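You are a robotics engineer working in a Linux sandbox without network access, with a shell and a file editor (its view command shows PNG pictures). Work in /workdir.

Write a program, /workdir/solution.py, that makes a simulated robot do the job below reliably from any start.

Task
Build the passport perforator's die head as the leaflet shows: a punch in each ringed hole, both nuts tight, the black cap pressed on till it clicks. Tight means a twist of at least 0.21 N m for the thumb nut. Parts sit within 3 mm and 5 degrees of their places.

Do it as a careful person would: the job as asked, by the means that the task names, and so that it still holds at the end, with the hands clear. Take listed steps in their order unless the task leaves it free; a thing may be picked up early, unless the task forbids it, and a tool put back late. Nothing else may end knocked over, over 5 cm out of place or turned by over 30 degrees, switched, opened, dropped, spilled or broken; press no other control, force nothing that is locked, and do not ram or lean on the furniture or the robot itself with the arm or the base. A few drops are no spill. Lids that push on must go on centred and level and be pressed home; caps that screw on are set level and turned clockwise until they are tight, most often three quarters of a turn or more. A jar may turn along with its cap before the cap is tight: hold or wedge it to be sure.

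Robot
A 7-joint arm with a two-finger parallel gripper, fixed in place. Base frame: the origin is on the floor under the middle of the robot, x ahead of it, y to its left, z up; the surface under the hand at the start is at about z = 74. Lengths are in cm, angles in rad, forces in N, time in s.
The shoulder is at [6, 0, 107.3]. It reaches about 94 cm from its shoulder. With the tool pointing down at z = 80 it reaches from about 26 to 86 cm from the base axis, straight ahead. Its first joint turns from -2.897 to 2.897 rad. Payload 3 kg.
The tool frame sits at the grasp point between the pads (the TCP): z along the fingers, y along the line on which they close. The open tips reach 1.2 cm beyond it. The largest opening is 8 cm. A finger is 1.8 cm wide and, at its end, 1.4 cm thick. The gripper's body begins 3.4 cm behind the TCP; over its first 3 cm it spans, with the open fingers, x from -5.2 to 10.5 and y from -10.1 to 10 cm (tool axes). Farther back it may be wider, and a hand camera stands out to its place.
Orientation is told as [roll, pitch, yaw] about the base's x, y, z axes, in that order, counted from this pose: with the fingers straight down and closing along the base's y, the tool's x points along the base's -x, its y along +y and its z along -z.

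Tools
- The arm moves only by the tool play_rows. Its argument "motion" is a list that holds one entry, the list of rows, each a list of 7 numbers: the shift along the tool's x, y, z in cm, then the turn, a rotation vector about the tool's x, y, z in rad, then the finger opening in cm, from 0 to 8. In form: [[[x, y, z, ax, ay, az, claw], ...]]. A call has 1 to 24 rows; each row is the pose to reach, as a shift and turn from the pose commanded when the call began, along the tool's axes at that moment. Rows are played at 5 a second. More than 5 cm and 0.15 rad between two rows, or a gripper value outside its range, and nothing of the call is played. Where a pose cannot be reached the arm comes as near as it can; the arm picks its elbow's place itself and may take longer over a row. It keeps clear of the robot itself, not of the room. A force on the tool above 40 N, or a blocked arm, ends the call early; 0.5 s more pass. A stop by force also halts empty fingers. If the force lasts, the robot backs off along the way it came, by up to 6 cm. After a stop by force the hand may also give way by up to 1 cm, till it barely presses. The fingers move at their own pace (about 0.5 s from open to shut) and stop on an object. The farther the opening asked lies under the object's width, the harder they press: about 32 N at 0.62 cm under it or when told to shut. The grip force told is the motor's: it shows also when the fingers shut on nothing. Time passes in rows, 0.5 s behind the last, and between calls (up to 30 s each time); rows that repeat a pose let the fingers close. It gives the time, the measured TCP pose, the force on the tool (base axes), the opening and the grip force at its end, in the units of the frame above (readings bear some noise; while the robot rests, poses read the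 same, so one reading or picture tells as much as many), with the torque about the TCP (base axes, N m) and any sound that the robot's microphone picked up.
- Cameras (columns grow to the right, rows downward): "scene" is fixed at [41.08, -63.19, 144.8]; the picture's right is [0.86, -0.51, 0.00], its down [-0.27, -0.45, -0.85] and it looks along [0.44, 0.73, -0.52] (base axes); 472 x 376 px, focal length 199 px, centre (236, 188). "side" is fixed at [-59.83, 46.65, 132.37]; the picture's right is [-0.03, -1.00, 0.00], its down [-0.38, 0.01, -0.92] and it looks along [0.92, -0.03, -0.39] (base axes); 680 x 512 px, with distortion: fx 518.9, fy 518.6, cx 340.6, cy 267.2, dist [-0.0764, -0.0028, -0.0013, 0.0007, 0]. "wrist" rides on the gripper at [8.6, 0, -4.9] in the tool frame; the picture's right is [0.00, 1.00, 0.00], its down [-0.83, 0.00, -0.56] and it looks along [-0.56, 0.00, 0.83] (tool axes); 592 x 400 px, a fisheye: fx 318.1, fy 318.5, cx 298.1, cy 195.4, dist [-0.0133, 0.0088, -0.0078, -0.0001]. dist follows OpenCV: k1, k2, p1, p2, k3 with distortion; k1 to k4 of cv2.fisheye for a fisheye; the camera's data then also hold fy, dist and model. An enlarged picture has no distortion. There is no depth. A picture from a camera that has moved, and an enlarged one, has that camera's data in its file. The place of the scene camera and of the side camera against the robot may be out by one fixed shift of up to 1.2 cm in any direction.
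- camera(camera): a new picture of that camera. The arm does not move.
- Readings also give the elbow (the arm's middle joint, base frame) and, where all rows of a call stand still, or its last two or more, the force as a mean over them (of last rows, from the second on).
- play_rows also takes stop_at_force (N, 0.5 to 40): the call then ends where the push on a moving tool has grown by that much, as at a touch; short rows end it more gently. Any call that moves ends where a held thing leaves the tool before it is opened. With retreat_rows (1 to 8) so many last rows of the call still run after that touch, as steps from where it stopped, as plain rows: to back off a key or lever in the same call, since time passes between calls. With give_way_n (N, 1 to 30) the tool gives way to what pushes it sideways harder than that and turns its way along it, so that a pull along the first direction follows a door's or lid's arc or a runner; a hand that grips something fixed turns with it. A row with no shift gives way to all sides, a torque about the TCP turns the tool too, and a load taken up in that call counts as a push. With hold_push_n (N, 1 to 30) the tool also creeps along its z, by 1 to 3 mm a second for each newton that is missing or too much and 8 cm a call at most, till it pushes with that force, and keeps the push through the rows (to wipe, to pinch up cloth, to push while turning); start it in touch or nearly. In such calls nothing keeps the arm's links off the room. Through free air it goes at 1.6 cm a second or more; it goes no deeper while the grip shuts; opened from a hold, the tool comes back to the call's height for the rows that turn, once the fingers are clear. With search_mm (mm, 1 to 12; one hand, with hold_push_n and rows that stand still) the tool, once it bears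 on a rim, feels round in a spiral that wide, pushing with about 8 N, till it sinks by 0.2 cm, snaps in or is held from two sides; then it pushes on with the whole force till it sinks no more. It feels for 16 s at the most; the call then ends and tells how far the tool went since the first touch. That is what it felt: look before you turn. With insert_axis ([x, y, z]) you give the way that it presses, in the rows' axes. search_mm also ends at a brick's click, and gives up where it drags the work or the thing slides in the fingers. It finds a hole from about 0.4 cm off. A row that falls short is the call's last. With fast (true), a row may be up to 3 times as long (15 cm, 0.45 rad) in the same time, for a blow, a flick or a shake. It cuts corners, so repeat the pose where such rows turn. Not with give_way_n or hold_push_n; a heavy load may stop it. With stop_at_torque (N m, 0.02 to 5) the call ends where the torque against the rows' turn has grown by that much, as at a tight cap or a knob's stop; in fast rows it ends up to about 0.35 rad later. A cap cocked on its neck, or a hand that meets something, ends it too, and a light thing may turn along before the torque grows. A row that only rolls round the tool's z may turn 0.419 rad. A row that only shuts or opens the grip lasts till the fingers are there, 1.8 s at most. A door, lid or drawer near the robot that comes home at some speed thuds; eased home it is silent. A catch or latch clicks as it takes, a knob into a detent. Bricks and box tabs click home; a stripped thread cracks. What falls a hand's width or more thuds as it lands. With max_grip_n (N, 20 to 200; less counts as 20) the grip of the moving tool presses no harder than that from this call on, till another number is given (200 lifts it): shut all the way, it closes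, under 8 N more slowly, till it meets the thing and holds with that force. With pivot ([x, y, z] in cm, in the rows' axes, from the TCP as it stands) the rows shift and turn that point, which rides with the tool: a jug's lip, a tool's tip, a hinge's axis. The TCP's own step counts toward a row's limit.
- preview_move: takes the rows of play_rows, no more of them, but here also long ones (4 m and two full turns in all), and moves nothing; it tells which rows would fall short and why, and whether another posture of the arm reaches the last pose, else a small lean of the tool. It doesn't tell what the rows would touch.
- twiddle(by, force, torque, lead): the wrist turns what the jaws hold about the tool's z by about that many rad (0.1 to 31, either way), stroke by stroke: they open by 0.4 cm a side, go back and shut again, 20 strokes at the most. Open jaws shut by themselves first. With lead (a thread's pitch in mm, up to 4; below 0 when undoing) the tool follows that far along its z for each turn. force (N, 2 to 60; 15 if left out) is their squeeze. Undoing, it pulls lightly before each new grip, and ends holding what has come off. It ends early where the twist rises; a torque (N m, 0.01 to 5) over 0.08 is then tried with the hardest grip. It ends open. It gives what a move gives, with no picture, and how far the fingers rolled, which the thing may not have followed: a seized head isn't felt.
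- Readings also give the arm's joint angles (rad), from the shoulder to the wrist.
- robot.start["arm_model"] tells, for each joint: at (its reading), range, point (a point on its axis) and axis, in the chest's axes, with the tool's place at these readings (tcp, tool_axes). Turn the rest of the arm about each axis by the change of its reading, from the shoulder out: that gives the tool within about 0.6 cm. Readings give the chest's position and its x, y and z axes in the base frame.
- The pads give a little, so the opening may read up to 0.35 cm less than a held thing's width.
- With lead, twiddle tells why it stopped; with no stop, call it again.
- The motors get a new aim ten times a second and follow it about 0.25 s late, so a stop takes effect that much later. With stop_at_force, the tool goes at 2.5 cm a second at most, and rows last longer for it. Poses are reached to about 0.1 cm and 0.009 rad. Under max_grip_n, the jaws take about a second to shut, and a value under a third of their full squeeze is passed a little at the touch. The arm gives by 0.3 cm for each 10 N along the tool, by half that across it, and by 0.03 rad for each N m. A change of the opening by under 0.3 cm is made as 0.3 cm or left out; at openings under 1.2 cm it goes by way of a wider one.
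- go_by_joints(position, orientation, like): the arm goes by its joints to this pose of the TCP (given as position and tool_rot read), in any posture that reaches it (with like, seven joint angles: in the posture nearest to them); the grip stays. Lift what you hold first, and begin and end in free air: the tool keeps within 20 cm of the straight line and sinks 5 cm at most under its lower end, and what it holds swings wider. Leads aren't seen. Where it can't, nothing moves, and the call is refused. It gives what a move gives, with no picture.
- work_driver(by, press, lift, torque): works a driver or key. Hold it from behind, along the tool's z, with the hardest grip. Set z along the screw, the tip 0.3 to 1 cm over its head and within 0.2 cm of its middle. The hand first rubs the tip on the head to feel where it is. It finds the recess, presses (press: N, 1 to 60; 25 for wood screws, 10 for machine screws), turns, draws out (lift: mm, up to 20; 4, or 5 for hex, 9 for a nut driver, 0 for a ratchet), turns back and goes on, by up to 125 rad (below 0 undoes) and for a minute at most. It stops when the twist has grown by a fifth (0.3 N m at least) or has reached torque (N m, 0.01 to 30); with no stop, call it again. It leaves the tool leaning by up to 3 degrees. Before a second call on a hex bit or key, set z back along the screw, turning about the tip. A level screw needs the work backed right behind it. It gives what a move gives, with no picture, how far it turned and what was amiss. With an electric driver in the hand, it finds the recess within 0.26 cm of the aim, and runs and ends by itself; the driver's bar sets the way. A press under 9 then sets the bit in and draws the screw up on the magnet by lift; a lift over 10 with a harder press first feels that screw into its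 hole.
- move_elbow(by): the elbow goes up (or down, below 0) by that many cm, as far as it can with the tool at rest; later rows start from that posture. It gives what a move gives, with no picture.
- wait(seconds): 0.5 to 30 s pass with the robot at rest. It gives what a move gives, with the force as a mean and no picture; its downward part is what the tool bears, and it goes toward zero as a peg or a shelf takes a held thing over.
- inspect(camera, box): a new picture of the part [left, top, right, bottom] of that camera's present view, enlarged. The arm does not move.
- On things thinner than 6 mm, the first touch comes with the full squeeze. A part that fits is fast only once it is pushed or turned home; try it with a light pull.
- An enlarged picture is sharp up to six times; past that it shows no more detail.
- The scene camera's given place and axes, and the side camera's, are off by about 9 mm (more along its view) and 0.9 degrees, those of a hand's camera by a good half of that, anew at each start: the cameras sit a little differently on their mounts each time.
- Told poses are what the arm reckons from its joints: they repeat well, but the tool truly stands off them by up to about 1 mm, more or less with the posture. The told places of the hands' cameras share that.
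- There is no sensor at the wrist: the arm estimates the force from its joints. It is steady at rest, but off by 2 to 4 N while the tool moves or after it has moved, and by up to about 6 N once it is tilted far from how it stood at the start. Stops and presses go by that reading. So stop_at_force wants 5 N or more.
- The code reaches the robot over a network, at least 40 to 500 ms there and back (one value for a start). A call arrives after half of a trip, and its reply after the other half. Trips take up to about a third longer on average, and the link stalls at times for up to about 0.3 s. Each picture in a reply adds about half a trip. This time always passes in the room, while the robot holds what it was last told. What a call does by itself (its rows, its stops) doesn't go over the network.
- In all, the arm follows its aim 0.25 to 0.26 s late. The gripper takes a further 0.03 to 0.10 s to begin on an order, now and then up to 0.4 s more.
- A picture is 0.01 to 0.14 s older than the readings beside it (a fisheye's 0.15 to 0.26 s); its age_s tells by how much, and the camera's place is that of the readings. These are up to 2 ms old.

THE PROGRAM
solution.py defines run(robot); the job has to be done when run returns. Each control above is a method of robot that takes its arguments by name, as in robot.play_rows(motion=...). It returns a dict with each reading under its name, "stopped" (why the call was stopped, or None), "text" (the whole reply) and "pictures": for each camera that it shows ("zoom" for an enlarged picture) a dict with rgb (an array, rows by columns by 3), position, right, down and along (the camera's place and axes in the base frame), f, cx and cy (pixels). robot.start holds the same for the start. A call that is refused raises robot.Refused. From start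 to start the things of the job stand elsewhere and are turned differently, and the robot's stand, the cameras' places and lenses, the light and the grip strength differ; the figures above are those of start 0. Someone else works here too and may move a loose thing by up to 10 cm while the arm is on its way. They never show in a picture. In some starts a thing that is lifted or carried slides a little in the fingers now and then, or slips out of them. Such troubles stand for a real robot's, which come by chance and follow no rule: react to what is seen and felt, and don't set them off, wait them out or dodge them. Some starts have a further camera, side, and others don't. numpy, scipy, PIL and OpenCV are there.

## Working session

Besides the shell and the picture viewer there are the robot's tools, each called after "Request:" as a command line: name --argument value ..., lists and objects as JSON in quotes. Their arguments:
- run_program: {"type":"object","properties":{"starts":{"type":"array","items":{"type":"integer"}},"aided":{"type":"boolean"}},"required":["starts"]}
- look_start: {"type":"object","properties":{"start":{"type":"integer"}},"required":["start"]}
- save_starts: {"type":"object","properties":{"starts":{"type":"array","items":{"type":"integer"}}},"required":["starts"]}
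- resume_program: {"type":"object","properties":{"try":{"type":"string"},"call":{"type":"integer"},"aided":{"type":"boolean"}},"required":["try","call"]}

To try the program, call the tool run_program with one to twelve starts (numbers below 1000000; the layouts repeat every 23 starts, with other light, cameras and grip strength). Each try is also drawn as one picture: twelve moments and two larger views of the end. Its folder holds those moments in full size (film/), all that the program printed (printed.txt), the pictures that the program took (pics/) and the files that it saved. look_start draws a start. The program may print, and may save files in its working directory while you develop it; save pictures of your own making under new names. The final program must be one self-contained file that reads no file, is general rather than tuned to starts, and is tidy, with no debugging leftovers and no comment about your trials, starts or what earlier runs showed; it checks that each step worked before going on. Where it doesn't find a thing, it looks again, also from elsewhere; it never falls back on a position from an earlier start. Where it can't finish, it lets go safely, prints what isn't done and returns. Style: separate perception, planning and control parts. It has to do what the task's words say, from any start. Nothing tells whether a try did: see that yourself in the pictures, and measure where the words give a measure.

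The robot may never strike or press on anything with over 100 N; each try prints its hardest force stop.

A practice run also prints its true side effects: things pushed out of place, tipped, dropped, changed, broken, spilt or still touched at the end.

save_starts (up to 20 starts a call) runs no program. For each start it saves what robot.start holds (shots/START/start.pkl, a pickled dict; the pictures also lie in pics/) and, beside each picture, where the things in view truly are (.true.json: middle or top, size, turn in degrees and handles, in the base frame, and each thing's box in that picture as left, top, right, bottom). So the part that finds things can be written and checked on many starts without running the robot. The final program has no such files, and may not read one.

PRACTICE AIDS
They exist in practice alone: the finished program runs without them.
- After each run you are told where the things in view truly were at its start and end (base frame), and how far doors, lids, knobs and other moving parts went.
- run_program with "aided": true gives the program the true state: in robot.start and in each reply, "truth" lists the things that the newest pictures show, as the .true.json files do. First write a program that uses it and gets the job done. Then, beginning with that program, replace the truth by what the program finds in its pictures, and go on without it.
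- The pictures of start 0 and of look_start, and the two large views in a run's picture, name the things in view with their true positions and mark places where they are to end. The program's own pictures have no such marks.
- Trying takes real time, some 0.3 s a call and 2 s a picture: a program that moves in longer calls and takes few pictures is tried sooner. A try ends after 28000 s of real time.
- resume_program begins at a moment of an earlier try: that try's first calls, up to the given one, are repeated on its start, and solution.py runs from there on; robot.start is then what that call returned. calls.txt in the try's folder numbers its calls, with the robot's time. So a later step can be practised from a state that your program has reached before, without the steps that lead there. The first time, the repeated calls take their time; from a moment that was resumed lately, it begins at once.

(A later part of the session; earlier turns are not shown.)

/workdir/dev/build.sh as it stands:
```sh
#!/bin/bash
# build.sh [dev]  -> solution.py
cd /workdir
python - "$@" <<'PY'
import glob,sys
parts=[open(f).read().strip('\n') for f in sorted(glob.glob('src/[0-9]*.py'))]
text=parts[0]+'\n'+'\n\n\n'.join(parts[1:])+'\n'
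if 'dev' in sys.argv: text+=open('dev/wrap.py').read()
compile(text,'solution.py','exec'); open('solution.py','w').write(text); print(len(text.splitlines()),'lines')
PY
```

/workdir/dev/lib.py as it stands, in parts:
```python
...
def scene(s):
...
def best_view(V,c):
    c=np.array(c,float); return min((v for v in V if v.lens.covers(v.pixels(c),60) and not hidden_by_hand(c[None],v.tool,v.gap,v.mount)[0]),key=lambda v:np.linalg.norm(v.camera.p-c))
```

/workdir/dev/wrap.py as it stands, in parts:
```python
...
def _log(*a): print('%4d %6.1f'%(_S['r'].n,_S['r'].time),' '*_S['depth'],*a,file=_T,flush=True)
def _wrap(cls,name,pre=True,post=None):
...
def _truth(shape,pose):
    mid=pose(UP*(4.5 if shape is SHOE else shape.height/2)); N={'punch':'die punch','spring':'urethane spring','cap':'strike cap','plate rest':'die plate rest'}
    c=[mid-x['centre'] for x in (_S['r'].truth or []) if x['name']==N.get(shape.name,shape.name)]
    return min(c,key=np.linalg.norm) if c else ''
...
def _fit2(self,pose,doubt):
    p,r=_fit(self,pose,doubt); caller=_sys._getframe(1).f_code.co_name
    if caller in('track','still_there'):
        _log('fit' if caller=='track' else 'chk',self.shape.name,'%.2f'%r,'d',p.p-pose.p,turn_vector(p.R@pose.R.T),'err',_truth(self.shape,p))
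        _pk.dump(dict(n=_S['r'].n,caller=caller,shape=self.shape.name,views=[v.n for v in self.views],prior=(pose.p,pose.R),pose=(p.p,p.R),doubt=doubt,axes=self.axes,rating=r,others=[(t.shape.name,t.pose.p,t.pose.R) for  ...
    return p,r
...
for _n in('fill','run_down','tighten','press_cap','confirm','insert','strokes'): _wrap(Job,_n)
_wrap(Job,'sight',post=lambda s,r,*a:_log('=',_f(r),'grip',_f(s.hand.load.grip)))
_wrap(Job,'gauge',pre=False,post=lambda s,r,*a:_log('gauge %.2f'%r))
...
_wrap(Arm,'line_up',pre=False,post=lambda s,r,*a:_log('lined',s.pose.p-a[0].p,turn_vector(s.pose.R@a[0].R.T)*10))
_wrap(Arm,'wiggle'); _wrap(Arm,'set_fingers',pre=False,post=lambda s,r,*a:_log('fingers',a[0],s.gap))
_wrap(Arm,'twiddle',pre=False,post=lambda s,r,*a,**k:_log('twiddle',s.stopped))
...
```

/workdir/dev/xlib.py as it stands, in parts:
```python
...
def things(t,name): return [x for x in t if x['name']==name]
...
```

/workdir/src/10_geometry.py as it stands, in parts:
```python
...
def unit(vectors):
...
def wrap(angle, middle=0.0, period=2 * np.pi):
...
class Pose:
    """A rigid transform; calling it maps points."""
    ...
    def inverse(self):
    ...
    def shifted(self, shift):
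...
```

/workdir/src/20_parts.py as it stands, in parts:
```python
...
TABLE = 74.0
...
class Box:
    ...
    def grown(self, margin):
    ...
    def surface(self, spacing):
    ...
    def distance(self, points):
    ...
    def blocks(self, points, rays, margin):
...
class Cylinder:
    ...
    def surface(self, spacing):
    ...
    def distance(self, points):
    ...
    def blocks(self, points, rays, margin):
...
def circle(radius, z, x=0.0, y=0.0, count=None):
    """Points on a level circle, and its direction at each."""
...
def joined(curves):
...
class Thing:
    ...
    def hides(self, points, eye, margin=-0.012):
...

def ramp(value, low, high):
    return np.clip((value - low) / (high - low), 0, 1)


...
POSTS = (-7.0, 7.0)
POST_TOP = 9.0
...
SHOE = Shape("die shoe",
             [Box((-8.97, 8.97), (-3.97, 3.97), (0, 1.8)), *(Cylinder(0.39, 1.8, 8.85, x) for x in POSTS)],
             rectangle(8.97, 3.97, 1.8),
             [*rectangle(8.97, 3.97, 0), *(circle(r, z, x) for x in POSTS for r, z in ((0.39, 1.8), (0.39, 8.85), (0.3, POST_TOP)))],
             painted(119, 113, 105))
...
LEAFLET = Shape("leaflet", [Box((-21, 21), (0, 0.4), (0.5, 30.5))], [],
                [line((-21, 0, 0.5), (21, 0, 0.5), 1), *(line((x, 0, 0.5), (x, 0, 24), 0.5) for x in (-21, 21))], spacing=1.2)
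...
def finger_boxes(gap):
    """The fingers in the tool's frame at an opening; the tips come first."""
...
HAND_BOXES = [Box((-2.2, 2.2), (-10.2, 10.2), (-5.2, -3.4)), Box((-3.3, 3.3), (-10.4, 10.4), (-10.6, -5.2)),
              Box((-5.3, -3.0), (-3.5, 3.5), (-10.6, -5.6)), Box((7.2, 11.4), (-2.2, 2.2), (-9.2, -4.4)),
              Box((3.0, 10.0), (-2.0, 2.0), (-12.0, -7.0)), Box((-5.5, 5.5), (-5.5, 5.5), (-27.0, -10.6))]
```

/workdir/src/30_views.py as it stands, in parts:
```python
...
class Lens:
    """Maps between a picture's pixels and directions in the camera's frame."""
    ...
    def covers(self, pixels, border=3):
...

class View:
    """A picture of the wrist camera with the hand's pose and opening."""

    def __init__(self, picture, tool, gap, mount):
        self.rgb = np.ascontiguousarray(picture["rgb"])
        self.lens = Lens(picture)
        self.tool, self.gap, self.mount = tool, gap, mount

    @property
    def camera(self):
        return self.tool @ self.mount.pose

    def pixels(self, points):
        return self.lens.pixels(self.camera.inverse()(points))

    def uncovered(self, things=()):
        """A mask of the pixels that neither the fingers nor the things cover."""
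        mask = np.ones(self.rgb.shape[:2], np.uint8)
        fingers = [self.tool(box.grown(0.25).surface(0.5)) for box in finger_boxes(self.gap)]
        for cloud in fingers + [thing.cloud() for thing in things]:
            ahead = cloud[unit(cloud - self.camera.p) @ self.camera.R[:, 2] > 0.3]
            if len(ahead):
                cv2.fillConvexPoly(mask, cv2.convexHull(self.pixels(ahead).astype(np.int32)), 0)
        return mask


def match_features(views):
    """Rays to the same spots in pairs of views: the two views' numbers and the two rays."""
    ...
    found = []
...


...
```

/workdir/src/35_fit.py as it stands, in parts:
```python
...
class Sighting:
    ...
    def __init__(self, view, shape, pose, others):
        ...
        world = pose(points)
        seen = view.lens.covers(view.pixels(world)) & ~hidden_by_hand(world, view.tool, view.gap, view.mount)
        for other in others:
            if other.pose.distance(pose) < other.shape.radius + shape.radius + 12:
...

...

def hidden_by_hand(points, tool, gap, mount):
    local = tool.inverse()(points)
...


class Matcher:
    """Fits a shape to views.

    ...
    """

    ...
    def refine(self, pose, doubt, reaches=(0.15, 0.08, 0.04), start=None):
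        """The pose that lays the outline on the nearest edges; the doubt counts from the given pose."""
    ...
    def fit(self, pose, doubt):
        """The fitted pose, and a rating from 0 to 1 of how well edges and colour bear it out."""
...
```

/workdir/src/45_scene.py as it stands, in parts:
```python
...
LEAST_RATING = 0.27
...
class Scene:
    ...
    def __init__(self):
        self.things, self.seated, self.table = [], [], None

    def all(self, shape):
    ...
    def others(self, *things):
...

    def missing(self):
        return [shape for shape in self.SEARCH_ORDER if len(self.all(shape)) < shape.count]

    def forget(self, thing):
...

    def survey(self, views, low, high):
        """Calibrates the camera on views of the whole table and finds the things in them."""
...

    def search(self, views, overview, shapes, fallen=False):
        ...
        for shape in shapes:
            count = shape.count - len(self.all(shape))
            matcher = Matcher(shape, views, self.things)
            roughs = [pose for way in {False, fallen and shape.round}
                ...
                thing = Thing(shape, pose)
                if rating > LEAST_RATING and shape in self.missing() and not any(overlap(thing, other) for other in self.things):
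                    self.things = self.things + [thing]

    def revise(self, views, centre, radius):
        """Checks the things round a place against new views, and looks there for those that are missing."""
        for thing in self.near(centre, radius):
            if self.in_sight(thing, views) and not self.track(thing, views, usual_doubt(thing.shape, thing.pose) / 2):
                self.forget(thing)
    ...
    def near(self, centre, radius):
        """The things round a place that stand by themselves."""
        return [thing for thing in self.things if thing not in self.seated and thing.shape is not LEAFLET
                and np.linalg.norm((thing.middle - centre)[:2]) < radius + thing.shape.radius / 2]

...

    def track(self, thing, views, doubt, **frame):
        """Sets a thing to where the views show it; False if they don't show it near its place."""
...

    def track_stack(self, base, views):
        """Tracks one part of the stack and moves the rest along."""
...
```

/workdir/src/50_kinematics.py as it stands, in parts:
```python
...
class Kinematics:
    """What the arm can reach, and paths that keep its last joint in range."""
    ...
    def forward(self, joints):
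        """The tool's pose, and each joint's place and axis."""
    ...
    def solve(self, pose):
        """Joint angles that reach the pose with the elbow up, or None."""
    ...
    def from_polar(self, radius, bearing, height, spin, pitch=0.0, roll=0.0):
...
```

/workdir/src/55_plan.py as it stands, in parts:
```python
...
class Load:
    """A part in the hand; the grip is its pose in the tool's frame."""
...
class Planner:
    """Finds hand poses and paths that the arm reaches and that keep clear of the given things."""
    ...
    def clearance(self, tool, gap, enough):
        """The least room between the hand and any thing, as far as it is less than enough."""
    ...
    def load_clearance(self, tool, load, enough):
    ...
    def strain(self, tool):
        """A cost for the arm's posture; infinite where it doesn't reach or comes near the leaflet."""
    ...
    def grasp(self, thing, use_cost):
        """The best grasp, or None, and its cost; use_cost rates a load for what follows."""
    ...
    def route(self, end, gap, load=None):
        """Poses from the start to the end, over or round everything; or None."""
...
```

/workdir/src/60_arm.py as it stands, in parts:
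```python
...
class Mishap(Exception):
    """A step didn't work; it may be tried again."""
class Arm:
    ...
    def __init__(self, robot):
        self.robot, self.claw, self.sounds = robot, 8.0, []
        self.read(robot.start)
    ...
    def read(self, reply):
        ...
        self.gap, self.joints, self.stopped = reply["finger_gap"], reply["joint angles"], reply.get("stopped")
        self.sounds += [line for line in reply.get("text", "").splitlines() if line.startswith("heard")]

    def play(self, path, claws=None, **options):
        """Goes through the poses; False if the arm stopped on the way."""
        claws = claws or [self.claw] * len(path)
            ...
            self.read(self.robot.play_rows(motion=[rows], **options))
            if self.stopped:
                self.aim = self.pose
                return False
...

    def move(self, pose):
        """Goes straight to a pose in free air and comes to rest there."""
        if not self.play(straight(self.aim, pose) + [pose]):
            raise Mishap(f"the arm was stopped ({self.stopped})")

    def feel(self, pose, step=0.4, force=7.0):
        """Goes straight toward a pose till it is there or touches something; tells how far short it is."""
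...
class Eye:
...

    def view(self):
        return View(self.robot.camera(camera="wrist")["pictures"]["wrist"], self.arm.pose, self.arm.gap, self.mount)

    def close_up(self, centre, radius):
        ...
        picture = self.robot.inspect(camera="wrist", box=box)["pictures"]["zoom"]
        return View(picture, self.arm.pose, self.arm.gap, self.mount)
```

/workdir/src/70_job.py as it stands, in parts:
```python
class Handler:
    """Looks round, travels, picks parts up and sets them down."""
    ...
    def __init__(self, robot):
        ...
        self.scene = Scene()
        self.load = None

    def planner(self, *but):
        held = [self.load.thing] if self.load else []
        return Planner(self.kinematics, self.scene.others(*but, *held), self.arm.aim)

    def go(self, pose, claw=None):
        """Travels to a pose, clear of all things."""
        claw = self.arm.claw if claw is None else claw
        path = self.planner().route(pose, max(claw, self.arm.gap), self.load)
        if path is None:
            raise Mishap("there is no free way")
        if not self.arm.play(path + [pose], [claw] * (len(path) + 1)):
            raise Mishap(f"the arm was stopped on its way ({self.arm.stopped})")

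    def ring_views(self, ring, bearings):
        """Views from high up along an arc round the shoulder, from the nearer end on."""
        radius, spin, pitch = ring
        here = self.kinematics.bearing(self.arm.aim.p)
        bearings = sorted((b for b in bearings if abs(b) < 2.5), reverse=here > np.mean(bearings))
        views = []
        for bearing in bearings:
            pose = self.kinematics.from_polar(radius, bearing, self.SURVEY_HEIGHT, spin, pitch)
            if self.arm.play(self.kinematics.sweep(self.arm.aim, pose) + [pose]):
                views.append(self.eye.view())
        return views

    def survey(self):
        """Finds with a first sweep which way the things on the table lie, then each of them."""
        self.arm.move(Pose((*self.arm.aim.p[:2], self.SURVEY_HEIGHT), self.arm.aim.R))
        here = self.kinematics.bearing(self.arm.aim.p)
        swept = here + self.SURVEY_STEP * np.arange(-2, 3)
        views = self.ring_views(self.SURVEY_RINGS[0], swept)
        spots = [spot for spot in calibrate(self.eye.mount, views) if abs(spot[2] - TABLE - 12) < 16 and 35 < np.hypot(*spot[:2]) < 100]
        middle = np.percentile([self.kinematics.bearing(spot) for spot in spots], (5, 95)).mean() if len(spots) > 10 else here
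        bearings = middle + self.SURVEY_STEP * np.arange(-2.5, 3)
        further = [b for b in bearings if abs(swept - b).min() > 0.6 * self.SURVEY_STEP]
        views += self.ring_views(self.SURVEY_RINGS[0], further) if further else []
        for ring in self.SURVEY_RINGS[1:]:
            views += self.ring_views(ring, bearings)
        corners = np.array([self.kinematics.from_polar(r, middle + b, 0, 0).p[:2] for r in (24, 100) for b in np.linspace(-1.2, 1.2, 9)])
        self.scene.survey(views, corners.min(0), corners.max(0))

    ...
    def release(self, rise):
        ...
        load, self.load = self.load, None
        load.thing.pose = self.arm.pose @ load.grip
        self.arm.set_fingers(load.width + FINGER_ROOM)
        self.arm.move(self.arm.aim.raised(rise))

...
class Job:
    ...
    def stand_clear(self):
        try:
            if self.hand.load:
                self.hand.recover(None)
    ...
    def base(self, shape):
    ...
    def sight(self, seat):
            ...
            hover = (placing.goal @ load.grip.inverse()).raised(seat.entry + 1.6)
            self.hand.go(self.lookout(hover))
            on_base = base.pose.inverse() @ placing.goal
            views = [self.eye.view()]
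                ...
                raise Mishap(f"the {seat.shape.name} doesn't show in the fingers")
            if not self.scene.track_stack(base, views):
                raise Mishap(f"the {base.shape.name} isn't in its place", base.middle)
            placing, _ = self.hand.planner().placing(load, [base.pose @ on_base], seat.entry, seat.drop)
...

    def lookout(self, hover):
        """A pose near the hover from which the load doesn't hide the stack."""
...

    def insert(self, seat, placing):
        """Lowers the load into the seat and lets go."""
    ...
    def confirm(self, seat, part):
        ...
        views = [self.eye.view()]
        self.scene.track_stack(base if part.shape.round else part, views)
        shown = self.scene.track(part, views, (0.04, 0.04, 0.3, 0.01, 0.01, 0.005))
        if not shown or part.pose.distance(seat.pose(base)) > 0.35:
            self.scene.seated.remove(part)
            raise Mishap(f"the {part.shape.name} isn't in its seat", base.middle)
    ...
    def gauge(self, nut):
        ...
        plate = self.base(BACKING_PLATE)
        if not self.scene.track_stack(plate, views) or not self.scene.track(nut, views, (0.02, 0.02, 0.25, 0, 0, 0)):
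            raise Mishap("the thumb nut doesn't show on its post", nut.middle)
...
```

```bash
cd /workdir && python - <<'E'
def sub(p,*pairs):
    s=open(p).read()
    for a,b in pairs:
        assert s.count(a)==1,(p,a,s.count(a))
        s=s.replace(a,b)
    open(p,'w').write(s)
open('dev/ed.py','w').write('''def sub(p,*pairs):
    p='/workdir/'+p; s=open(p).read()
    for a,b in pairs:
        assert s.count(a)==1,(p,a,s.count(a))
        s=s.replace(a,b)
    open(p,'w').write(s)
def between(p,a,b,new):
    "replaces from the start of a up to (not including) b; b=None: to the end"
    p='/workdir/'+p; s=open(p).read(); assert s.count(a)==1,(p,a,s.count(a)); i=s.index(a); j=len(s) if b is None else s.index(b,i+1)
    open(p,'w').write(s[:i]+new+s[j:])
''')
import sys; sys.path.insert(0,'dev')
from ed import *
between('src/30_views.py','class View:','def match_features','''class Outlook:
    """What the wrist camera can see from a pose of the hand, past the fingers and their load."""

    def __init__(self, tool, gap, mount, load=None):
        self.tool, self.gap, self.mount, self.lens = tool, gap, mount, mount.lens
        self.carried = [Thing(load.thing.shape, tool @ load.grip)] if load else []

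    @property
    def camera(self):
        return self.tool @ self.mount.pose

    def pixels(self, points):
        return self.lens.pixels(self.camera.inverse()(points))

    def shows(self, points, shape=None):
        """Which points are in the picture; a load doesn't hide those of its own shape."""
        local = self.tool.inverse()(points)
        hidden = [box.blocks(local, self.mount.pose.p - local, -0.03) for box in finger_boxes(self.gap) + HAND_BOXES[:1]]
        hidden += [thing.hides(points, self.camera.p, 0.08) for thing in self.carried if thing.shape is not shape]
        return self.lens.covers(self.pixels(points)) & ~np.any(hidden, axis=0)


class View(Outlook):
    """An outlook with its picture."""

    def __init__(self, picture, *outlook):
        super().__init__(*outlook)
        self.rgb = np.ascontiguousarray(picture["rgb"])
        self.lens = Lens(picture)

    def uncovered(self, things=()):
        """A mask of the pixels that neither the hand nor the things cover."""
        mask = np.ones(self.rgb.shape[:2], np.uint8)
        fingers = [self.tool(box.grown(0.25).surface(0.5)) for box in finger_boxes(self.gap)]
        for cloud in fingers + [thing.cloud() for thing in [*things, *self.carried]]:
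            ahead = cloud[unit(cloud - self.camera.p) @ self.camera.R[:, 2] > 0.3]
            if len(ahead):
                cv2.fillConvexPoly(mask, cv2.convexHull(self.pixels(ahead).astype(np.int32)), 0)
        return mask


''')
sub('src/35_fit.py',('''        seen = view.lens.covers(view.pixels(world)) & ~hidden_by_hand(world, view.tool, view.gap, view.mount)
''','''        seen = view.shows(world, shape)
'''))
between('src/35_fit.py','def hidden_by_hand','class Matcher','')
sub('src/20_parts.py',('''def ramp(value''','''class Group:
    """Things that move as one, seen as one shape with the origin of the first."""

    name, paint, round = "stack", None, False

    def __init__(self, things):
        self.members = [Thing(thing.shape, things[0].pose.inverse() @ thing.pose) for thing in things]
        self.radius, self.height = things[0].shape.radius, things[0].shape.height

    def outline(self, eye):
        curves = [(member.pose, member.shape.outline(member.pose.inverse()(eye))) for member in self.members]
        points, ways = joined([(pose(points), ways @ pose.R.T) for pose, (points, ways) in curves])
        seen = ~np.any([member.hides(points, eye) for member in self.members], axis=0)
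        return points[seen], ways[seen]


def ramp(value'''))
between('src/45_scene.py','    def track_stack',None,'''    def stack(self):
        return self.all(SHOE) + self.seated

    def move_stack(self, base, pose):
        """Sets one part of the stack to a pose and takes the rest along."""
        shift = pose @ base.pose.inverse()
        for thing in self.stack():
            thing.pose = shift @ thing.pose

    def track_stack(self, views, base=None):
        """Sets the stack to where the views show it, and then more closely by one of its parts."""
        shoe = self.stack()[0]
        level = Pose.level(*shoe.pose.p[:2], TABLE, shoe.pose.yaw)
        matcher = Matcher(Group(self.stack()), views, self.others(*self.stack()))
        pose, rating = matcher.fit(level, (0.2, 0.2, 0.07, 0.002, 0.002, 0.015))
        if rating < LEAST_RATING:
            return False
        self.move_stack(shoe, pose)
        if base:
            matcher = Matcher(base.shape, views, self.others(base))
            self.move_stack(base, matcher.refine(base.pose, (0.04, 0.04, 0.03, 0.001, 0.001, 0.003), (0.08, 0.04)))
        return True
''')
sub('src/45_scene.py',('self.things, self.seated, self.table = [], [], None','self.things, self.seated, self.held, self.table = [], [], [], None'),
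 ('if len(self.all(shape)) < shape.count]','if self.lacking(shape)]'),
 ('''    def missing(self):''','''    def lacking(self, shape):
        return shape.count - sum(thing.shape is shape for thing in self.things + self.held)

    def missing(self):'''),
 ('count = shape.count - len(self.all(shape))\n','count = self.lacking(shape)\n'),
 ('and shape in self.missing() and','and self.lacking(shape) and'),
 ('''        return [thing for thing in self.things if thing not in self.seated and thing.shape is not LEAFLET
                and''','''        return [thing for thing in self.others(*self.stack()) if thing.shape is not LEAFLET
                and'''),
 ('''        for thing in self.near(centre, radius):
''','''        self.track_stack(views)
        for thing in self.near(centre, radius):
'''))
sub('src/60_arm.py',('self.robot, self.claw, self.sounds = robot, 8.0, []','self.robot, self.claw, self.sounds, self.load = robot, 8.0, [], None'),
 ('''        self.sounds += [line''','''        self.short = "out of reach" in reply.get("text", "")
        self.sounds += [line'''),
 ('''False if the arm stopped on the way."""''','''False if the arm was stopped or fell short."""'''),
 ('''            if self.stopped:
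                self.aim = self.pose''','''            if self.stopped or self.short:
                self.aim = self.pose'''),
 ('''    def move(self, pose):''','''    def swing(self, pose, joints):
        """Goes by the joints to a pose in free air, in the given posture."""
        angles = Rotation.from_matrix(pose.R @ FINGERS_DOWN).as_euler("xyz")
        self.read(self.robot.go_by_joints(position=pose.p.tolist(), orientation=angles.tolist(), like=joints.tolist()))
        self.aim = self.pose
        if self.stopped:
            raise Mishap(f"the arm was stopped ({self.stopped})")

    def move(self, pose):'''),
 ('''            raise Mishap(f"the arm was stopped ({self.stopped})")

    def feel''','''            raise Mishap(f"the arm was stopped ({self.stopped or 'out of reach'})")

    def feel'''),
 ('''        return View(self.robot.camera(camera="wrist")["pictures"]["wrist"], self.arm.pose, self.arm.gap, self.mount)''',
  '''        return View(self.robot.camera(camera="wrist")["pictures"]["wrist"], *self.situation())'''),
 ('''        return View(picture, self.arm.pose, self.arm.gap, self.mount)''','''        return View(picture, *self.situation())'''),
 ('''    def view(self):''','''    def situation(self):
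        return self.arm.pose, self.arm.gap, self.mount, self.arm.load

    def view(self):'''))
s=open('src/70_job.py').read()
s=s.replace('self.hand.load','self.arm.load').replace('self.load','self.arm.load')
open('src/70_job.py','w').write(s)
between('src/70_job.py','        self.arm.load = None\n\n    def planner','    def survey','''
    def planner(self, *but):
        return Planner(self.kinematics, self.scene.others(*but), self.arm.aim)

    def go(self, pose, claw=None):
        """Travels to a pose, clear of all things, and keeps the elbow up."""
        claw = self.arm.claw if claw is None else claw
        for _ in range(3):
            path = self.planner().route(pose, max(claw, self.arm.gap), self.arm.load)
            if path is None:
                raise Mishap("there is no free way")
            arrived = self.arm.play(path + [pose], [claw] * (len(path) + 1))
            if self.arm.stopped:
                raise Mishap(f"the arm was stopped on its way ({self.arm.stopped})")
            joints = self.kinematics.solve(self.arm.aim)
            if joints is not None and abs(joints - self.arm.joints).max() > (0.4 if arrived else 0.1):
                self.arm.swing(self.arm.aim, joints)
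            if arrived:
                return
        raise Mishap("the arm doesn't get there")

    def lookout(self, pose, points, shifts):
        """The pose, shifted as little as needed for the camera to see the points past the load."""
        planner, load = self.planner(), self.arm.load

        def cost(tool):
            room = min(planner.clearance(tool, self.arm.gap, 1.0), planner.load_clearance(tool, load, 1.0))
            shown = Outlook(tool, self.arm.gap, self.eye.mount, load).shows(points).mean()
            return planner.strain(tool) + 0.05 * tool.distance(pose) - 3 * shown - 5 * room

        return min((pose.shifted(shift) for shift in shifts), key=cost)

    def ring_views(self, ring, bearings):
        """Views from high up along an arc round the shoulder, from the nearer end on."""
        radius, spin, pitch = ring
        here = self.kinematics.bearing(self.arm.aim.p)
        views = []
        for bearing in sorted((b for b in bearings if abs(b) < 2.5), reverse=here > np.mean(bearings)):
            pose = self.kinematics.from_polar(radius, bearing, self.SURVEY_HEIGHT, spin, pitch)
            self.arm.swing(pose, self.kinematics.solve(pose))
            views.append(self.eye.view())
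        return views

''')
sub('src/70_job.py',('''        self.arm.move(Pose((*self.arm.aim.p[:2], self.SURVEY_HEIGHT), self.arm.aim.R))
''',''),
('''            self.go(pose, None if self.arm.load else 8.0)
''','''            if self.arm.load:
                pose = self.lookout(pose, centre + circle(radius / 2, 0)[0], circle(12, 0, count=8)[0].tolist() + [0 * UP])
            self.go(pose, None if self.arm.load else 8.0)
'''),
('''        self.arm.load = Load(thing, self.arm.pose.inverse() @ thing.pose, grasp.width)
''','''        self.arm.load = Load(thing, self.arm.pose.inverse() @ thing.pose, grasp.width)
        self.scene.take(thing)
'''),
('''        load.thing.pose = self.arm.pose @ load.grip
''','''        load.thing.pose = self.arm.pose @ load.grip
        self.scene.put(load.thing)
'''),
('''            self.scene.forget(self.arm.load.thing)
            self.arm.load = None
''','''            self.arm.load, self.scene.held = None, []
'''),
('''            self.hand.go(self.lookout(hover))
''','''            self.hand.go(hover if seat.shape.round else self.plate_lookout(hover))
'''),
('''            if not self.scene.track_stack(base, views):
                raise Mishap(f"the {base.shape.name} isn't in its place", base.middle)''','''            if not self.scene.track_stack(views, base):
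                raise Mishap("the stack isn't in its place", base.middle)'''),
('''        self.scene.track_stack(base if part.shape.round else part, views)
''','''        self.scene.track_stack(views)
'''),
('''not self.scene.track_stack(plate, views) or''','''not self.scene.track_stack(views) or'''))
between('src/70_job.py','    def lookout(self, hover)','    def insert','''    def plate_lookout(self, hover):
        """A pose near the hover from which the plate doesn't hide the posts."""
        shoe = self.base(SHOE).pose
        posts = shoe(np.vstack([circle(0.7, z, x)[0] for x in POSTS for z in (POST_TOP - 1, POST_TOP)]))
        return self.hand.lookout(hover, posts, np.outer((-7.5, -6, -4.5, 4.5, 6, 7.5), shoe.R[:, 1]))

''')
sub('src/45_scene.py',('''    def survey(self, views''','''    def take(self, thing):
        self.things, self.held = self.others(thing), [thing]

    def put(self, thing):
        self.things, self.held = self.things + [thing], []

    def survey(self, views'''))
sub('dev/wrap.py',("s.hand.load.grip","s.arm.load.grip"),("if caller in('track','still_there'):","if caller in('track','still_there','track_stack'):"),("'fit' if caller=='track' else 'chk'","'chk' if caller=='still_there' else 'fit'"),
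 ("N={'punch'","N={'stack':'die shoe','punch'"),("4.5 if shape is SHOE else","4.5 if shape.height>8 else"),
 ("_wrap(Arm,'wiggle');","_wrap(Arm,'swing',pre=False,post=lambda s,r,*a:_log('swung') if _S['r'].n>45 else 0)\n_wrap(Scene,'move_stack',pre=False,post=lambda s,r,*a:_log('stack',a[0].shape.name,a[1].p,'%.3f'%a[1].yaw,'err',_truth(a[0].shape,a[1])))\n_wrap(Arm,'wiggle');"))
sub('dev/lib.py',("not hidden_by_hand(c[None],v.tool,v.gap,v.mount)[0]","v.shows(c[None])[0]"))
E
dev/build.sh dev; python -m pyflakes solution.py 2>&1 | head; export OMP_NUM_THREADS=1; cat > tmp/t14.py <<'E'
import sys; sys.path.insert(0,'/workdir/dev')
from lib import *
st=pickle.load(open('shots/0/start.pkl','rb')); k=Kinematics(st)
Q=[k.solve(k.from_polar(r,.5,104.5,s,p)) for r,s,p in Handler.SURVEY_RINGS]
for a,b in((Q[0],Q[1]),(Q[1],Q[2]),(Q[2],Q[0]),(np.array(st['joint angles']),Q[0])): print(np.array([k.forward(a+(b-a)*u)[0].p[2] for u in np.linspace(0,1,7)]))
E
python tmp/t14.py
```

```text
1812 lines
python3.13: No module named pyflakes
[104.499 104.619 104.694 104.722 104.7   104.627 104.5  ]
[104.5   103.982 103.689 103.609 103.729 104.032 104.499]
[104.499 104.31  104.173 104.106 104.129 104.256 104.499]
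[101.769 102.14  102.544 102.981 103.453 103.959 104.499]
```

```bash
cd /workdir && python - <<'E'
import sys; sys.path.insert(0,'dev')
from ed import *
sub('src/70_job.py',('''        shown = self.scene.track(part, views, (0.04, 0.04, 0.3, 0.01, 0.01, 0.005))
        if not shown or part.pose.distance(seat.pose(base)) > 0.35:
''','''        pose = self.scene.locate(part, views, (0.04, 0.04, 0.3, 0.01, 0.01, 0.005))
        if pose is None or pose.distance(part.pose) > 0.35:
'''))
between('src/45_scene.py','    def track(self','    def stack(self)','''    def locate(self, thing, views, doubt, **frame):
        """Where the views show a thing; None if they don't show it near its place."""
        pose, rating = Matcher(thing.shape, views, self.others(thing), **frame).fit(thing.pose, doubt)
        return pose if rating > LEAST_RATING else None

    def track(self, thing, views, doubt, **frame):
        """Sets a thing to where the views show it; False if they don't."""
        pose = self.locate(thing, views, doubt, **frame)
        thing.pose = pose or thing.pose
        return pose is not None

''')
sub('dev/wrap.py',("('track','still_there'","('locate','still_there'"))
E
dev/build.sh dev
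```

```text
1816 lines
```

Request:
run_program --starts '[2,4,15,16,17,5]' --aided true

```text
start 2: the program ran to its end; ended at 633 s after 368 calls; force stops 0; side effects: none; picture: runs/020_start2/film.png
truly, at the start (base frame, cm): die shoe middle [49.7, 37.4, 78.5], turned -148.0 degrees; die plate middle [20.8, 47.3, 75.1], turned 93.0 degrees; punch holder middle [28.5, 57.5, 75.9], turned -37.0 degrees; backing plate middle [33.7, 64.6, 76.2], turned -37.0 degrees; die punch middle [75.8, 7.2, 75.9], turned -135.0 degrees; die punch middle [49.2, 53.8, 75.9], turned -109.0 degrees; die punch middle [41.3, 43.8, 75.9], turned -17.0 degrees; die punch middle [40.1, 21.2, 75.9], turned -48.0 degrees; die punch middle [78.4, 10.0, 75.9], turned 118.0 degrees; die punch middle [68.9, 33.6, 75.9], turned 27.0 degrees; die punch middle [52.8, 26.2, 75.9], turned -167.0 degrees; die punch middle [61.4, 21.6, 75.9], turned -57.0 degrees; urethane spring middle [58.2, 18.6, 75.2], turned 159.0 degrees; urethane spring middle [52.2, 14.0, 75.2], turned 127.0 degrees; thumb nut middle [58.5, 32.7, 74.7], turned 180.0 degrees; thumb nut middle [65.4, 14.9, 74.7], turned 119.0 degrees
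truly, at the end (base frame, cm): die shoe middle [49.7, 37.3, 78.5], turned -148.0 degrees; die plate middle [49.7, 37.4, 76.1], turned 32.0 degrees; punch holder middle [49.7, 37.4, 79.4], turned -148.0 degrees; backing plate middle [49.7, 37.4, 81.7], turned -148.0 degrees; die punch middle [47.9, 36.2, 79.0], turned 150.0 degrees; die punch middle [50.7, 35.9, 79.0], turned 137.0 degrees; die punch middle [51.4, 38.4, 79.0], turned -176.0 degrees; die punch middle [52.3, 41.2, 79.0], turned -35.0 degrees; die punch middle [47.1, 33.6, 79.0], turned -119.0 degrees; die punch middle [45.2, 36.7, 79.0], turned 27.0 degrees; die punch middle [54.2, 38.1, 79.0], turned -55.0 degrees; die punch middle [48.7, 38.9, 79.0], turned 50.0 degrees; urethane spring middle [43.8, 33.6, 77.6], turned -175.0 degrees; urethane spring middle [55.6, 41.1, 77.6], turned 147.0 degrees; thumb nut middle [37.7, 31.5, 74.7], turned 48.0 degrees; thumb nut middle [29.7, 38.6, 74.7], turned 56.0 degrees
293 M: the thumb nut doesn't go home
304 M: the thumb nut isn't in its seat
325 M: the stack isn't in its place
338 M: the stack isn't in its place
350 M: the stack isn't in its place
362 M: the stack isn't in its place
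Stopped, as the stack isn't in its place. Not done: seat a thumb nut, seat a thumb nut, run down thumb nut 1, run down thumb nut 2, tighten thumb nut 1, tighten thumb nut 2, seat a cap, press the cap home.
calls 368 sim 633 real 969 cpu 90

start 4: the program ran to its end; ended at 10 s after 11 calls; force stops 0; side effects: none; picture: runs/020_start4/film.png
truly, at the start (base frame, cm): die shoe middle [46.4, 43.6, 78.5], turned 132.0 degrees; die plate middle [37.4, 31.6, 74.3], turned -94.0 degrees; punch holder middle [25.0, 58.4, 75.9], turned -69.0 degrees; backing plate middle [34.8, 66.5, 76.2], turned -49.0 degrees; die punch middle [28.9, 39.8, 75.9], turned -110.0 degrees; die punch middle [82.9, 18.5, 75.9], turned -69.0 degrees; die punch middle [81.6, 25.4, 75.9], turned -25.0 degrees; die punch middle [71.0, 20.3, 75.9], turned -31.0 degrees; die punch middle [55.5, 28.5, 75.9], turned 171.0 degrees; die punch middle [62.4, 46.0, 75.9], turned -141.0 degrees; die punch middle [74.0, 23.7, 75.9], turned -95.0 degrees; urethane spring middle [52.8, 52.1, 75.2], turned 154.0 degrees; urethane spring middle [54.3, 48.1, 75.2], turned -136.0 degrees; thumb nut middle [56.1, 22.3, 74.7], turned 130.0 degrees; thumb nut middle [53.0, 11.0, 74.7], turned 82.0 degrees; strike cap middle [49.4, 16.6, 74.9], turned 28.0 degrees
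truly, at the end (base frame, cm): die shoe middle [46.4, 43.6, 78.5], turned 132.0 degrees; die plate middle [37.4, 31.6, 74.3], turned -94.0 degrees; punch holder middle [25.0, 58.4, 75.9], turned -69.0 degrees; backing plate middle [34.8, 66.5, 76.2], turned -49.0 degrees; die punch middle [28.9, 39.8, 75.9], turned -110.0 degrees; die punch middle [47.2, 63.5, 75.9], turned 113.0 degrees; die punch middle [55.5, 28.5, 75.9], turned 171.0 degrees; die punch middle [62.4, 46.0, 75.9], turned -141.0 degrees; urethane spring middle [52.8, 52.1, 75.2], turned 154.0 degrees; urethane spring middle [54.3, 48.1, 75.2], turned -136.0 degrees; thumb nut middle [56.1, 22.3, 74.7], turned 130.0 degrees; thumb nut middle [53.0, 11.0, 74.7], turned 82.0 degrees; strike cap middle [49.4, 16.6, 74.9], turned 28.0 degrees
Stopped, as it found no way there; nothing moved. Not done: find the parts, seat a die plate, seat a spring, seat a spring, seat a punch holder, seat a punch, seat a punch, seat a punch, seat a punch, seat a punch, seat a punch, seat a punch, seat a punch, seat a backing plate, seat a thumb nut, seat a thumb nut, run down thumb nut 1, run down thumb nut 2, tighten thumb nut 1, tighten thumb nut 2, seat a cap, press the cap home.
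calls 11 sim 10 real 10 cpu 0

start 15: the program ran to its end; ended at 346 s after 181 calls; force stops 0; side effects: none; picture: runs/020_start15/film.png
truly, at the start (base frame, cm): die shoe middle [47.4, 35.0, 78.5], turned -54.0 degrees; die plate middle [19.9, 42.0, 74.3], turned 111.0 degrees; punch holder middle [39.1, 24.8, 74.5], turned 144.0 degrees; backing plate middle [35.9, 67.6, 76.1], turned -167.0 degrees; die punch middle [72.0, 5.7, 75.9], turned 37.0 degrees; die punch middle [64.7, 1.8, 75.9], turned 112.0 degrees; die punch middle [57.6, 22.5, 75.9], turned 62.0 degrees; die punch middle [68.0, 9.6, 75.9], turned -99.0 degrees; die punch middle [52.2, 17.8, 75.9], turned 78.0 degrees; die punch middle [56.1, 38.1, 75.9], turned -79.0 degrees; die punch middle [64.4, 23.1, 75.9], turned -114.0 degrees; die punch middle [80.8, 3.5, 75.9], turned 90.0 degrees; urethane spring middle [57.5, 15.2, 75.2], turned 9.0 degrees; urethane spring middle [51.6, 8.5, 75.2], turned 87.0 degrees; thumb nut middle [80.9, -11.3, 74.7], turned 66.0 degrees; thumb nut middle [45.0, 13.4, 74.7], turned 33.0 degrees
truly, at the end (base frame, cm): die shoe middle [47.4, 35.0, 78.5], turned -54.0 degrees; die plate middle [47.5, 34.9, 76.1], turned 126.0 degrees; punch holder middle [39.1, 24.8, 74.5], turned 144.0 degrees; backing plate middle [35.9, 67.6, 76.1], turned -167.0 degrees; die punch middle [72.0, 5.7, 75.9], turned 37.0 degrees; die punch middle [64.7, 1.8, 75.9], turned 112.0 degrees; die punch middle [57.6, 22.5, 75.9], turned 62.0 degrees; die punch middle [68.0, 9.6, 75.9], turned -99.0 degrees; die punch middle [52.2, 17.8, 75.9], turned 78.0 degrees; die punch middle [62.3, 37.5, 74.5], turned -145.0 degrees; die punch middle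 [64.4, 23.1, 75.9], turned -114.0 degrees; die punch middle [80.8, 3.5, 75.9], turned 90.0 degrees; urethane spring middle [51.6, 29.3, 77.6], turned 31.0 degrees; urethane spring middle [29.5, 35.0, 74.9], turned -4.0 degrees; thumb nut middle [80.9, -11.3, 74.7], turned 66.0 degrees; thumb nut middle [45.0, 13.4, 74.7], turned 33.0 degrees
48 M: the arm was stopped on its way (stopped in row 15: the held thing left
99 M: things have moved round the spring
118 M: the arm was stopped (the held thing left the tool; the commanded pose 
174 M: no grasp of the spring suits its seat
176 M: there is no free way
178 M: there is no free way
180 M: there is no free way
Stopped, as there is no free way. Not done: seat a spring, seat a punch holder, seat a punch, seat a punch, seat a punch, seat a punch, seat a punch, seat a punch, seat a punch, seat a punch, seat a backing plate, seat a thumb nut, seat a thumb nut, run down thumb nut 1, run down thumb nut 2, tighten thumb nut 1, tighten thumb nut 2, seat a cap, press the cap home.
calls 181 sim 346 real 466 cpu 71

start 16: the program ran to its end; ended at 732 s after 379 calls; force stops 0; side effects: none; picture: runs/020_start16/film.png
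truly, at the start (base frame, cm): die shoe middle [38.3, 42.4, 78.5], turned -32.0 degrees; die plate middle [16.6, 47.0, 74.3], turned 128.0 degrees; punch holder middle [32.6, 25.8, 74.5], turned 123.0 degrees; backing plate middle [28.6, 77.1, 76.0], turned 10.0 degrees; die punch middle [29.0, 55.1, 75.9], turned -177.0 degrees; die punch middle [74.8, 37.2, 75.9], turned -158.0 degrees; die punch middle [55.9, 38.1, 75.9], turned 158.0 degrees; die punch middle [52.9, 9.3, 75.9], turned -58.0 degrees; die punch middle [48.3, 32.1, 75.9], turned 62.0 degrees; die punch middle [75.7, 15.3, 75.9], turned 133.0 degrees; die punch middle [56.9, 13.0, 75.9], turned 149.0 degrees; die punch middle [61.1, 15.1, 75.9], turned -63.0 degrees; urethane spring middle [26.9, 38.1, 75.2], turned 175.0 degrees; urethane spring middle [40.2, 17.5, 75.2], turned -51.0 degrees; thumb nut middle [49.9, 24.7, 74.7], turned 169.0 degrees; thumb nut middle [50.1, 17.9, 74.7], turned 133.0 degrees
truly, at the end (base frame, cm): die shoe middle [38.3, 42.4, 78.5], turned -32.0 degrees; die plate middle [38.4, 42.3, 76.1], turned 148.0 degrees; punch holder middle [38.4, 42.5, 79.4], turned 148.0 degrees; backing plate middle [38.3, 42.4, 81.7], turned 148.0 degrees; die punch middle [39.3, 44.0, 79.0], turned -113.0 degrees; die punch middle [42.8, 41.7, 79.0], turned -3.0 degrees; die punch middle [40.1, 41.3, 79.0], turned -75.0 degrees; die punch middle [33.9, 43.2, 79.0], turned 67.0 degrees; die punch middle [36.6, 43.6, 79.0], turned -112.0 degrees; die punch middle [35.8, 46.3, 79.0], turned 48.0 degrees; die punch middle [37.4, 40.9, 79.0], turned -167.0 degrees; urethane spring middle [44.3, 38.7, 77.6], turned 172.0 degrees; urethane spring middle [32.4, 46.1, 77.6], turned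 -14.0 degrees; thumb nut middle [46.2, 28.4, 74.7], turned 75.0 degrees; thumb nut middle [50.1, 17.9, 74.7], turned 133.0 degrees; strike cap middle [48.4, 52.4, 74.9], turned 8.0 degrees
264 M: the fingers didn't shut on the backing plate
313 M: the stack isn't in its place
325 M: the stack isn't in its place
337 M: the stack isn't in its place
349 M: the stack isn't in its place
361 M: the stack isn't in its place
373 M: the stack isn't in its place
Stopped, as the stack isn't in its place. Not done: seat a thumb nut, seat a thumb nut, run down thumb nut 1, run down thumb nut 2, tighten thumb nut 1, tighten thumb nut 2, seat a cap, press the cap home.
calls 379 sim 732 real 1144 cpu 116

start 17: the program ran to its end; ended at 501 s after 317 calls; force stops 1, the hardest at 40 N; side effects: none; picture: runs/020_start17/film.png
truly, at the start (base frame, cm): die shoe middle [34.9, 51.7, 78.5], turned -46.0 degrees; die plate middle [10.0, 56.7, 75.1], turned 22.0 degrees; punch holder middle [20.0, 44.8, 74.5], turned 57.0 degrees; backing plate middle [1.8, 76.5, 75.9], turned -39.0 degrees; die punch middle [61.7, 28.2, 75.9], turned -37.0 degrees; die punch middle [40.2, 56.5, 75.9], turned 32.0 degrees; die punch middle [59.0, 46.0, 75.9], turned 59.0 degrees; die punch middle [21.4, 69.1, 75.9], turned -48.0 degrees; die punch middle [55.0, 24.3, 75.9], turned -157.0 degrees; die punch middle [73.8, 35.8, 75.9], turned -83.0 degrees; die punch middle [50.5, 26.0, 75.9], turned -79.0 degrees; die punch middle [40.6, 39.7, 75.9], turned -8.0 degrees; urethane spring middle [43.0, 20.0, 75.2], turned 11.0 degrees; urethane spring middle [44.1, 29.8, 75.2], turned -125.0 degrees; thumb nut middle [31.6, 31.5, 74.7], turned 24.0 degrees; thumb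 nut middle [28.9, 40.7, 74.7], turned -88.0 degrees
truly, at the end (base frame, cm): die shoe middle [35.0, 51.7, 78.5], turned -46.0 degrees; die plate middle [35.0, 51.7, 76.1], turned -46.0 degrees; punch holder middle [35.0, 51.8, 79.4], turned 134.0 degrees; backing plate middle [35.0, 51.8, 81.7], turned -46.0 degrees; die punch middle [33.6, 50.6, 79.0], turned 28.0 degrees; die punch middle [36.3, 53.0, 79.0], turned -125.0 degrees; die punch middle [36.4, 50.4, 79.0], turned 180.0 degrees; die punch middle [36.6, 47.6, 79.0], turned -58.0 degrees; die punch middle [33.5, 53.4, 79.0], turned 63.0 degrees; die punch middle [39.2, 50.0, 79.0], turned -37.0 degrees; die punch middle [30.7, 53.7, 79.0], turned -91.0 degrees; die punch middle [33.4, 56.1, 79.0], turned 19.0 degrees; urethane spring middle [30.1, 56.8, 77.6], turned 52.0 degrees; urethane spring middle [39.8, 46.7, 77.6], turned -113.0 degrees; thumb nut middle [31.6, 31.5, 74.7], turned 24.0 degrees; thumb nut middle [44.6, 37.3, 74.7], turned -115.0 degrees
288 M: the thumb nut doesn't show in the fingers
292 M: the thumb nut doesn't show in the fingers
296 M: the thumb nut doesn't show in the fingers
300 M: the thumb nut doesn't show in the fingers
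307 M: the thumb nut doesn't show in the fingers
311 M: the stack isn't in its place
Stopped, as the stack isn't in its place. Not done: seat a thumb nut, seat a thumb nut, run down thumb nut 1, run down thumb nut 2, tighten thumb nut 1, tighten thumb nut 2, seat a cap, press the cap home.
calls 317 sim 501 real 774 cpu 80

start 5: the program ran to its end; ended at 588 s after 368 calls; force stops 0; side effects: none; picture: runs/020_start5/film.png
truly, at the start (base frame, cm): die shoe middle [57.0, 34.5, 78.5], turned -39.0 degrees; die plate middle [27.0, 37.7, 74.3], turned -54.0 degrees; punch holder middle [43.3, 75.6, 74.5], turned 25.0 degrees; backing plate middle [53.5, 55.2, 75.8], turned -44.0 degrees; die punch middle [65.3, 25.3, 75.9], turned -45.0 degrees; die punch middle [43.7, 36.0, 75.9], turned 123.0 degrees; die punch middle [69.1, 34.2, 75.9], turned -99.0 degrees; die punch middle [73.8, -1.9, 75.9], turned -34.0 degrees; die punch middle [53.3, 15.5, 75.9], turned 147.0 degrees; die punch middle [58.9, 19.0, 75.9], turned 171.0 degrees; die punch middle [65.1, 39.8, 75.9], turned 37.0 degrees; die punch middle [49.8, 24.3, 75.9], turned 128.0 degrees; urethane spring middle [55.3, 9.4, 75.2], turned 76.0 degrees; urethane spring middle [83.5, 27.1, 75.2], turned -58.0 degrees; thumb nut middle [65.3, 15.4, 74.7], turned -135.0 degrees; thumb nut middle [75.9, 9.3, 74.7], turned 81.0 degrees
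truly, at the end (base frame, cm): die shoe middle [56.9, 34.5, 78.5], turned -39.0 degrees; die plate middle [57.0, 34.5, 76.1], turned -38.0 degrees; punch holder middle [57.0, 34.5, 79.4], turned -39.0 degrees; backing plate middle [57.0, 34.5, 81.7], turned -38.0 degrees; die punch middle [55.9, 33.1, 79.0], turned 78.0 degrees; die punch middle [52.6, 35.7, 79.0], turned -136.0 degrees; die punch middle [61.4, 33.3, 79.0], turned 166.0 degrees; die punch middle [58.1, 35.9, 79.0], turned 43.0 degrees; die punch middle [54.9, 38.5, 79.0], turned 162.0 degrees; die punch middle [59.2, 30.5, 79.0], turned -89.0 degrees; urethane spring middle [51.5, 38.8, 77.6], turned 105.0 degrees; urethane spring middle [62.4, 30.1, 77.6], turned -52.0 degrees; thumb nut middle [65.3, 15.4, 74.7], turned -135.0 degrees; thumb nut middle [54.9, 23.0, 74.7], turned 165.0 degrees; strike cap middle [86.1, 11.3, 74.9], turned 69.0 degrees; punch block middle [77.8, 21.2, 75.2], turned -45.0 degrees
297 M: the stack isn't in its place
310 M: the stack isn't in its place
323 M: the stack isn't in its place
336 M: the stack isn't in its place
349 M: the stack isn't in its place
362 M: the stack isn't in its place
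Stopped, as the stack isn't in its place. Not done: seat a thumb nut, seat a thumb nut, run down thumb nut 1, run down thumb nut 2, tighten thumb nut 1, tighten thumb nut 2, seat a cap, press the cap home.
calls 368 sim 588 real 916 cpu 89
```

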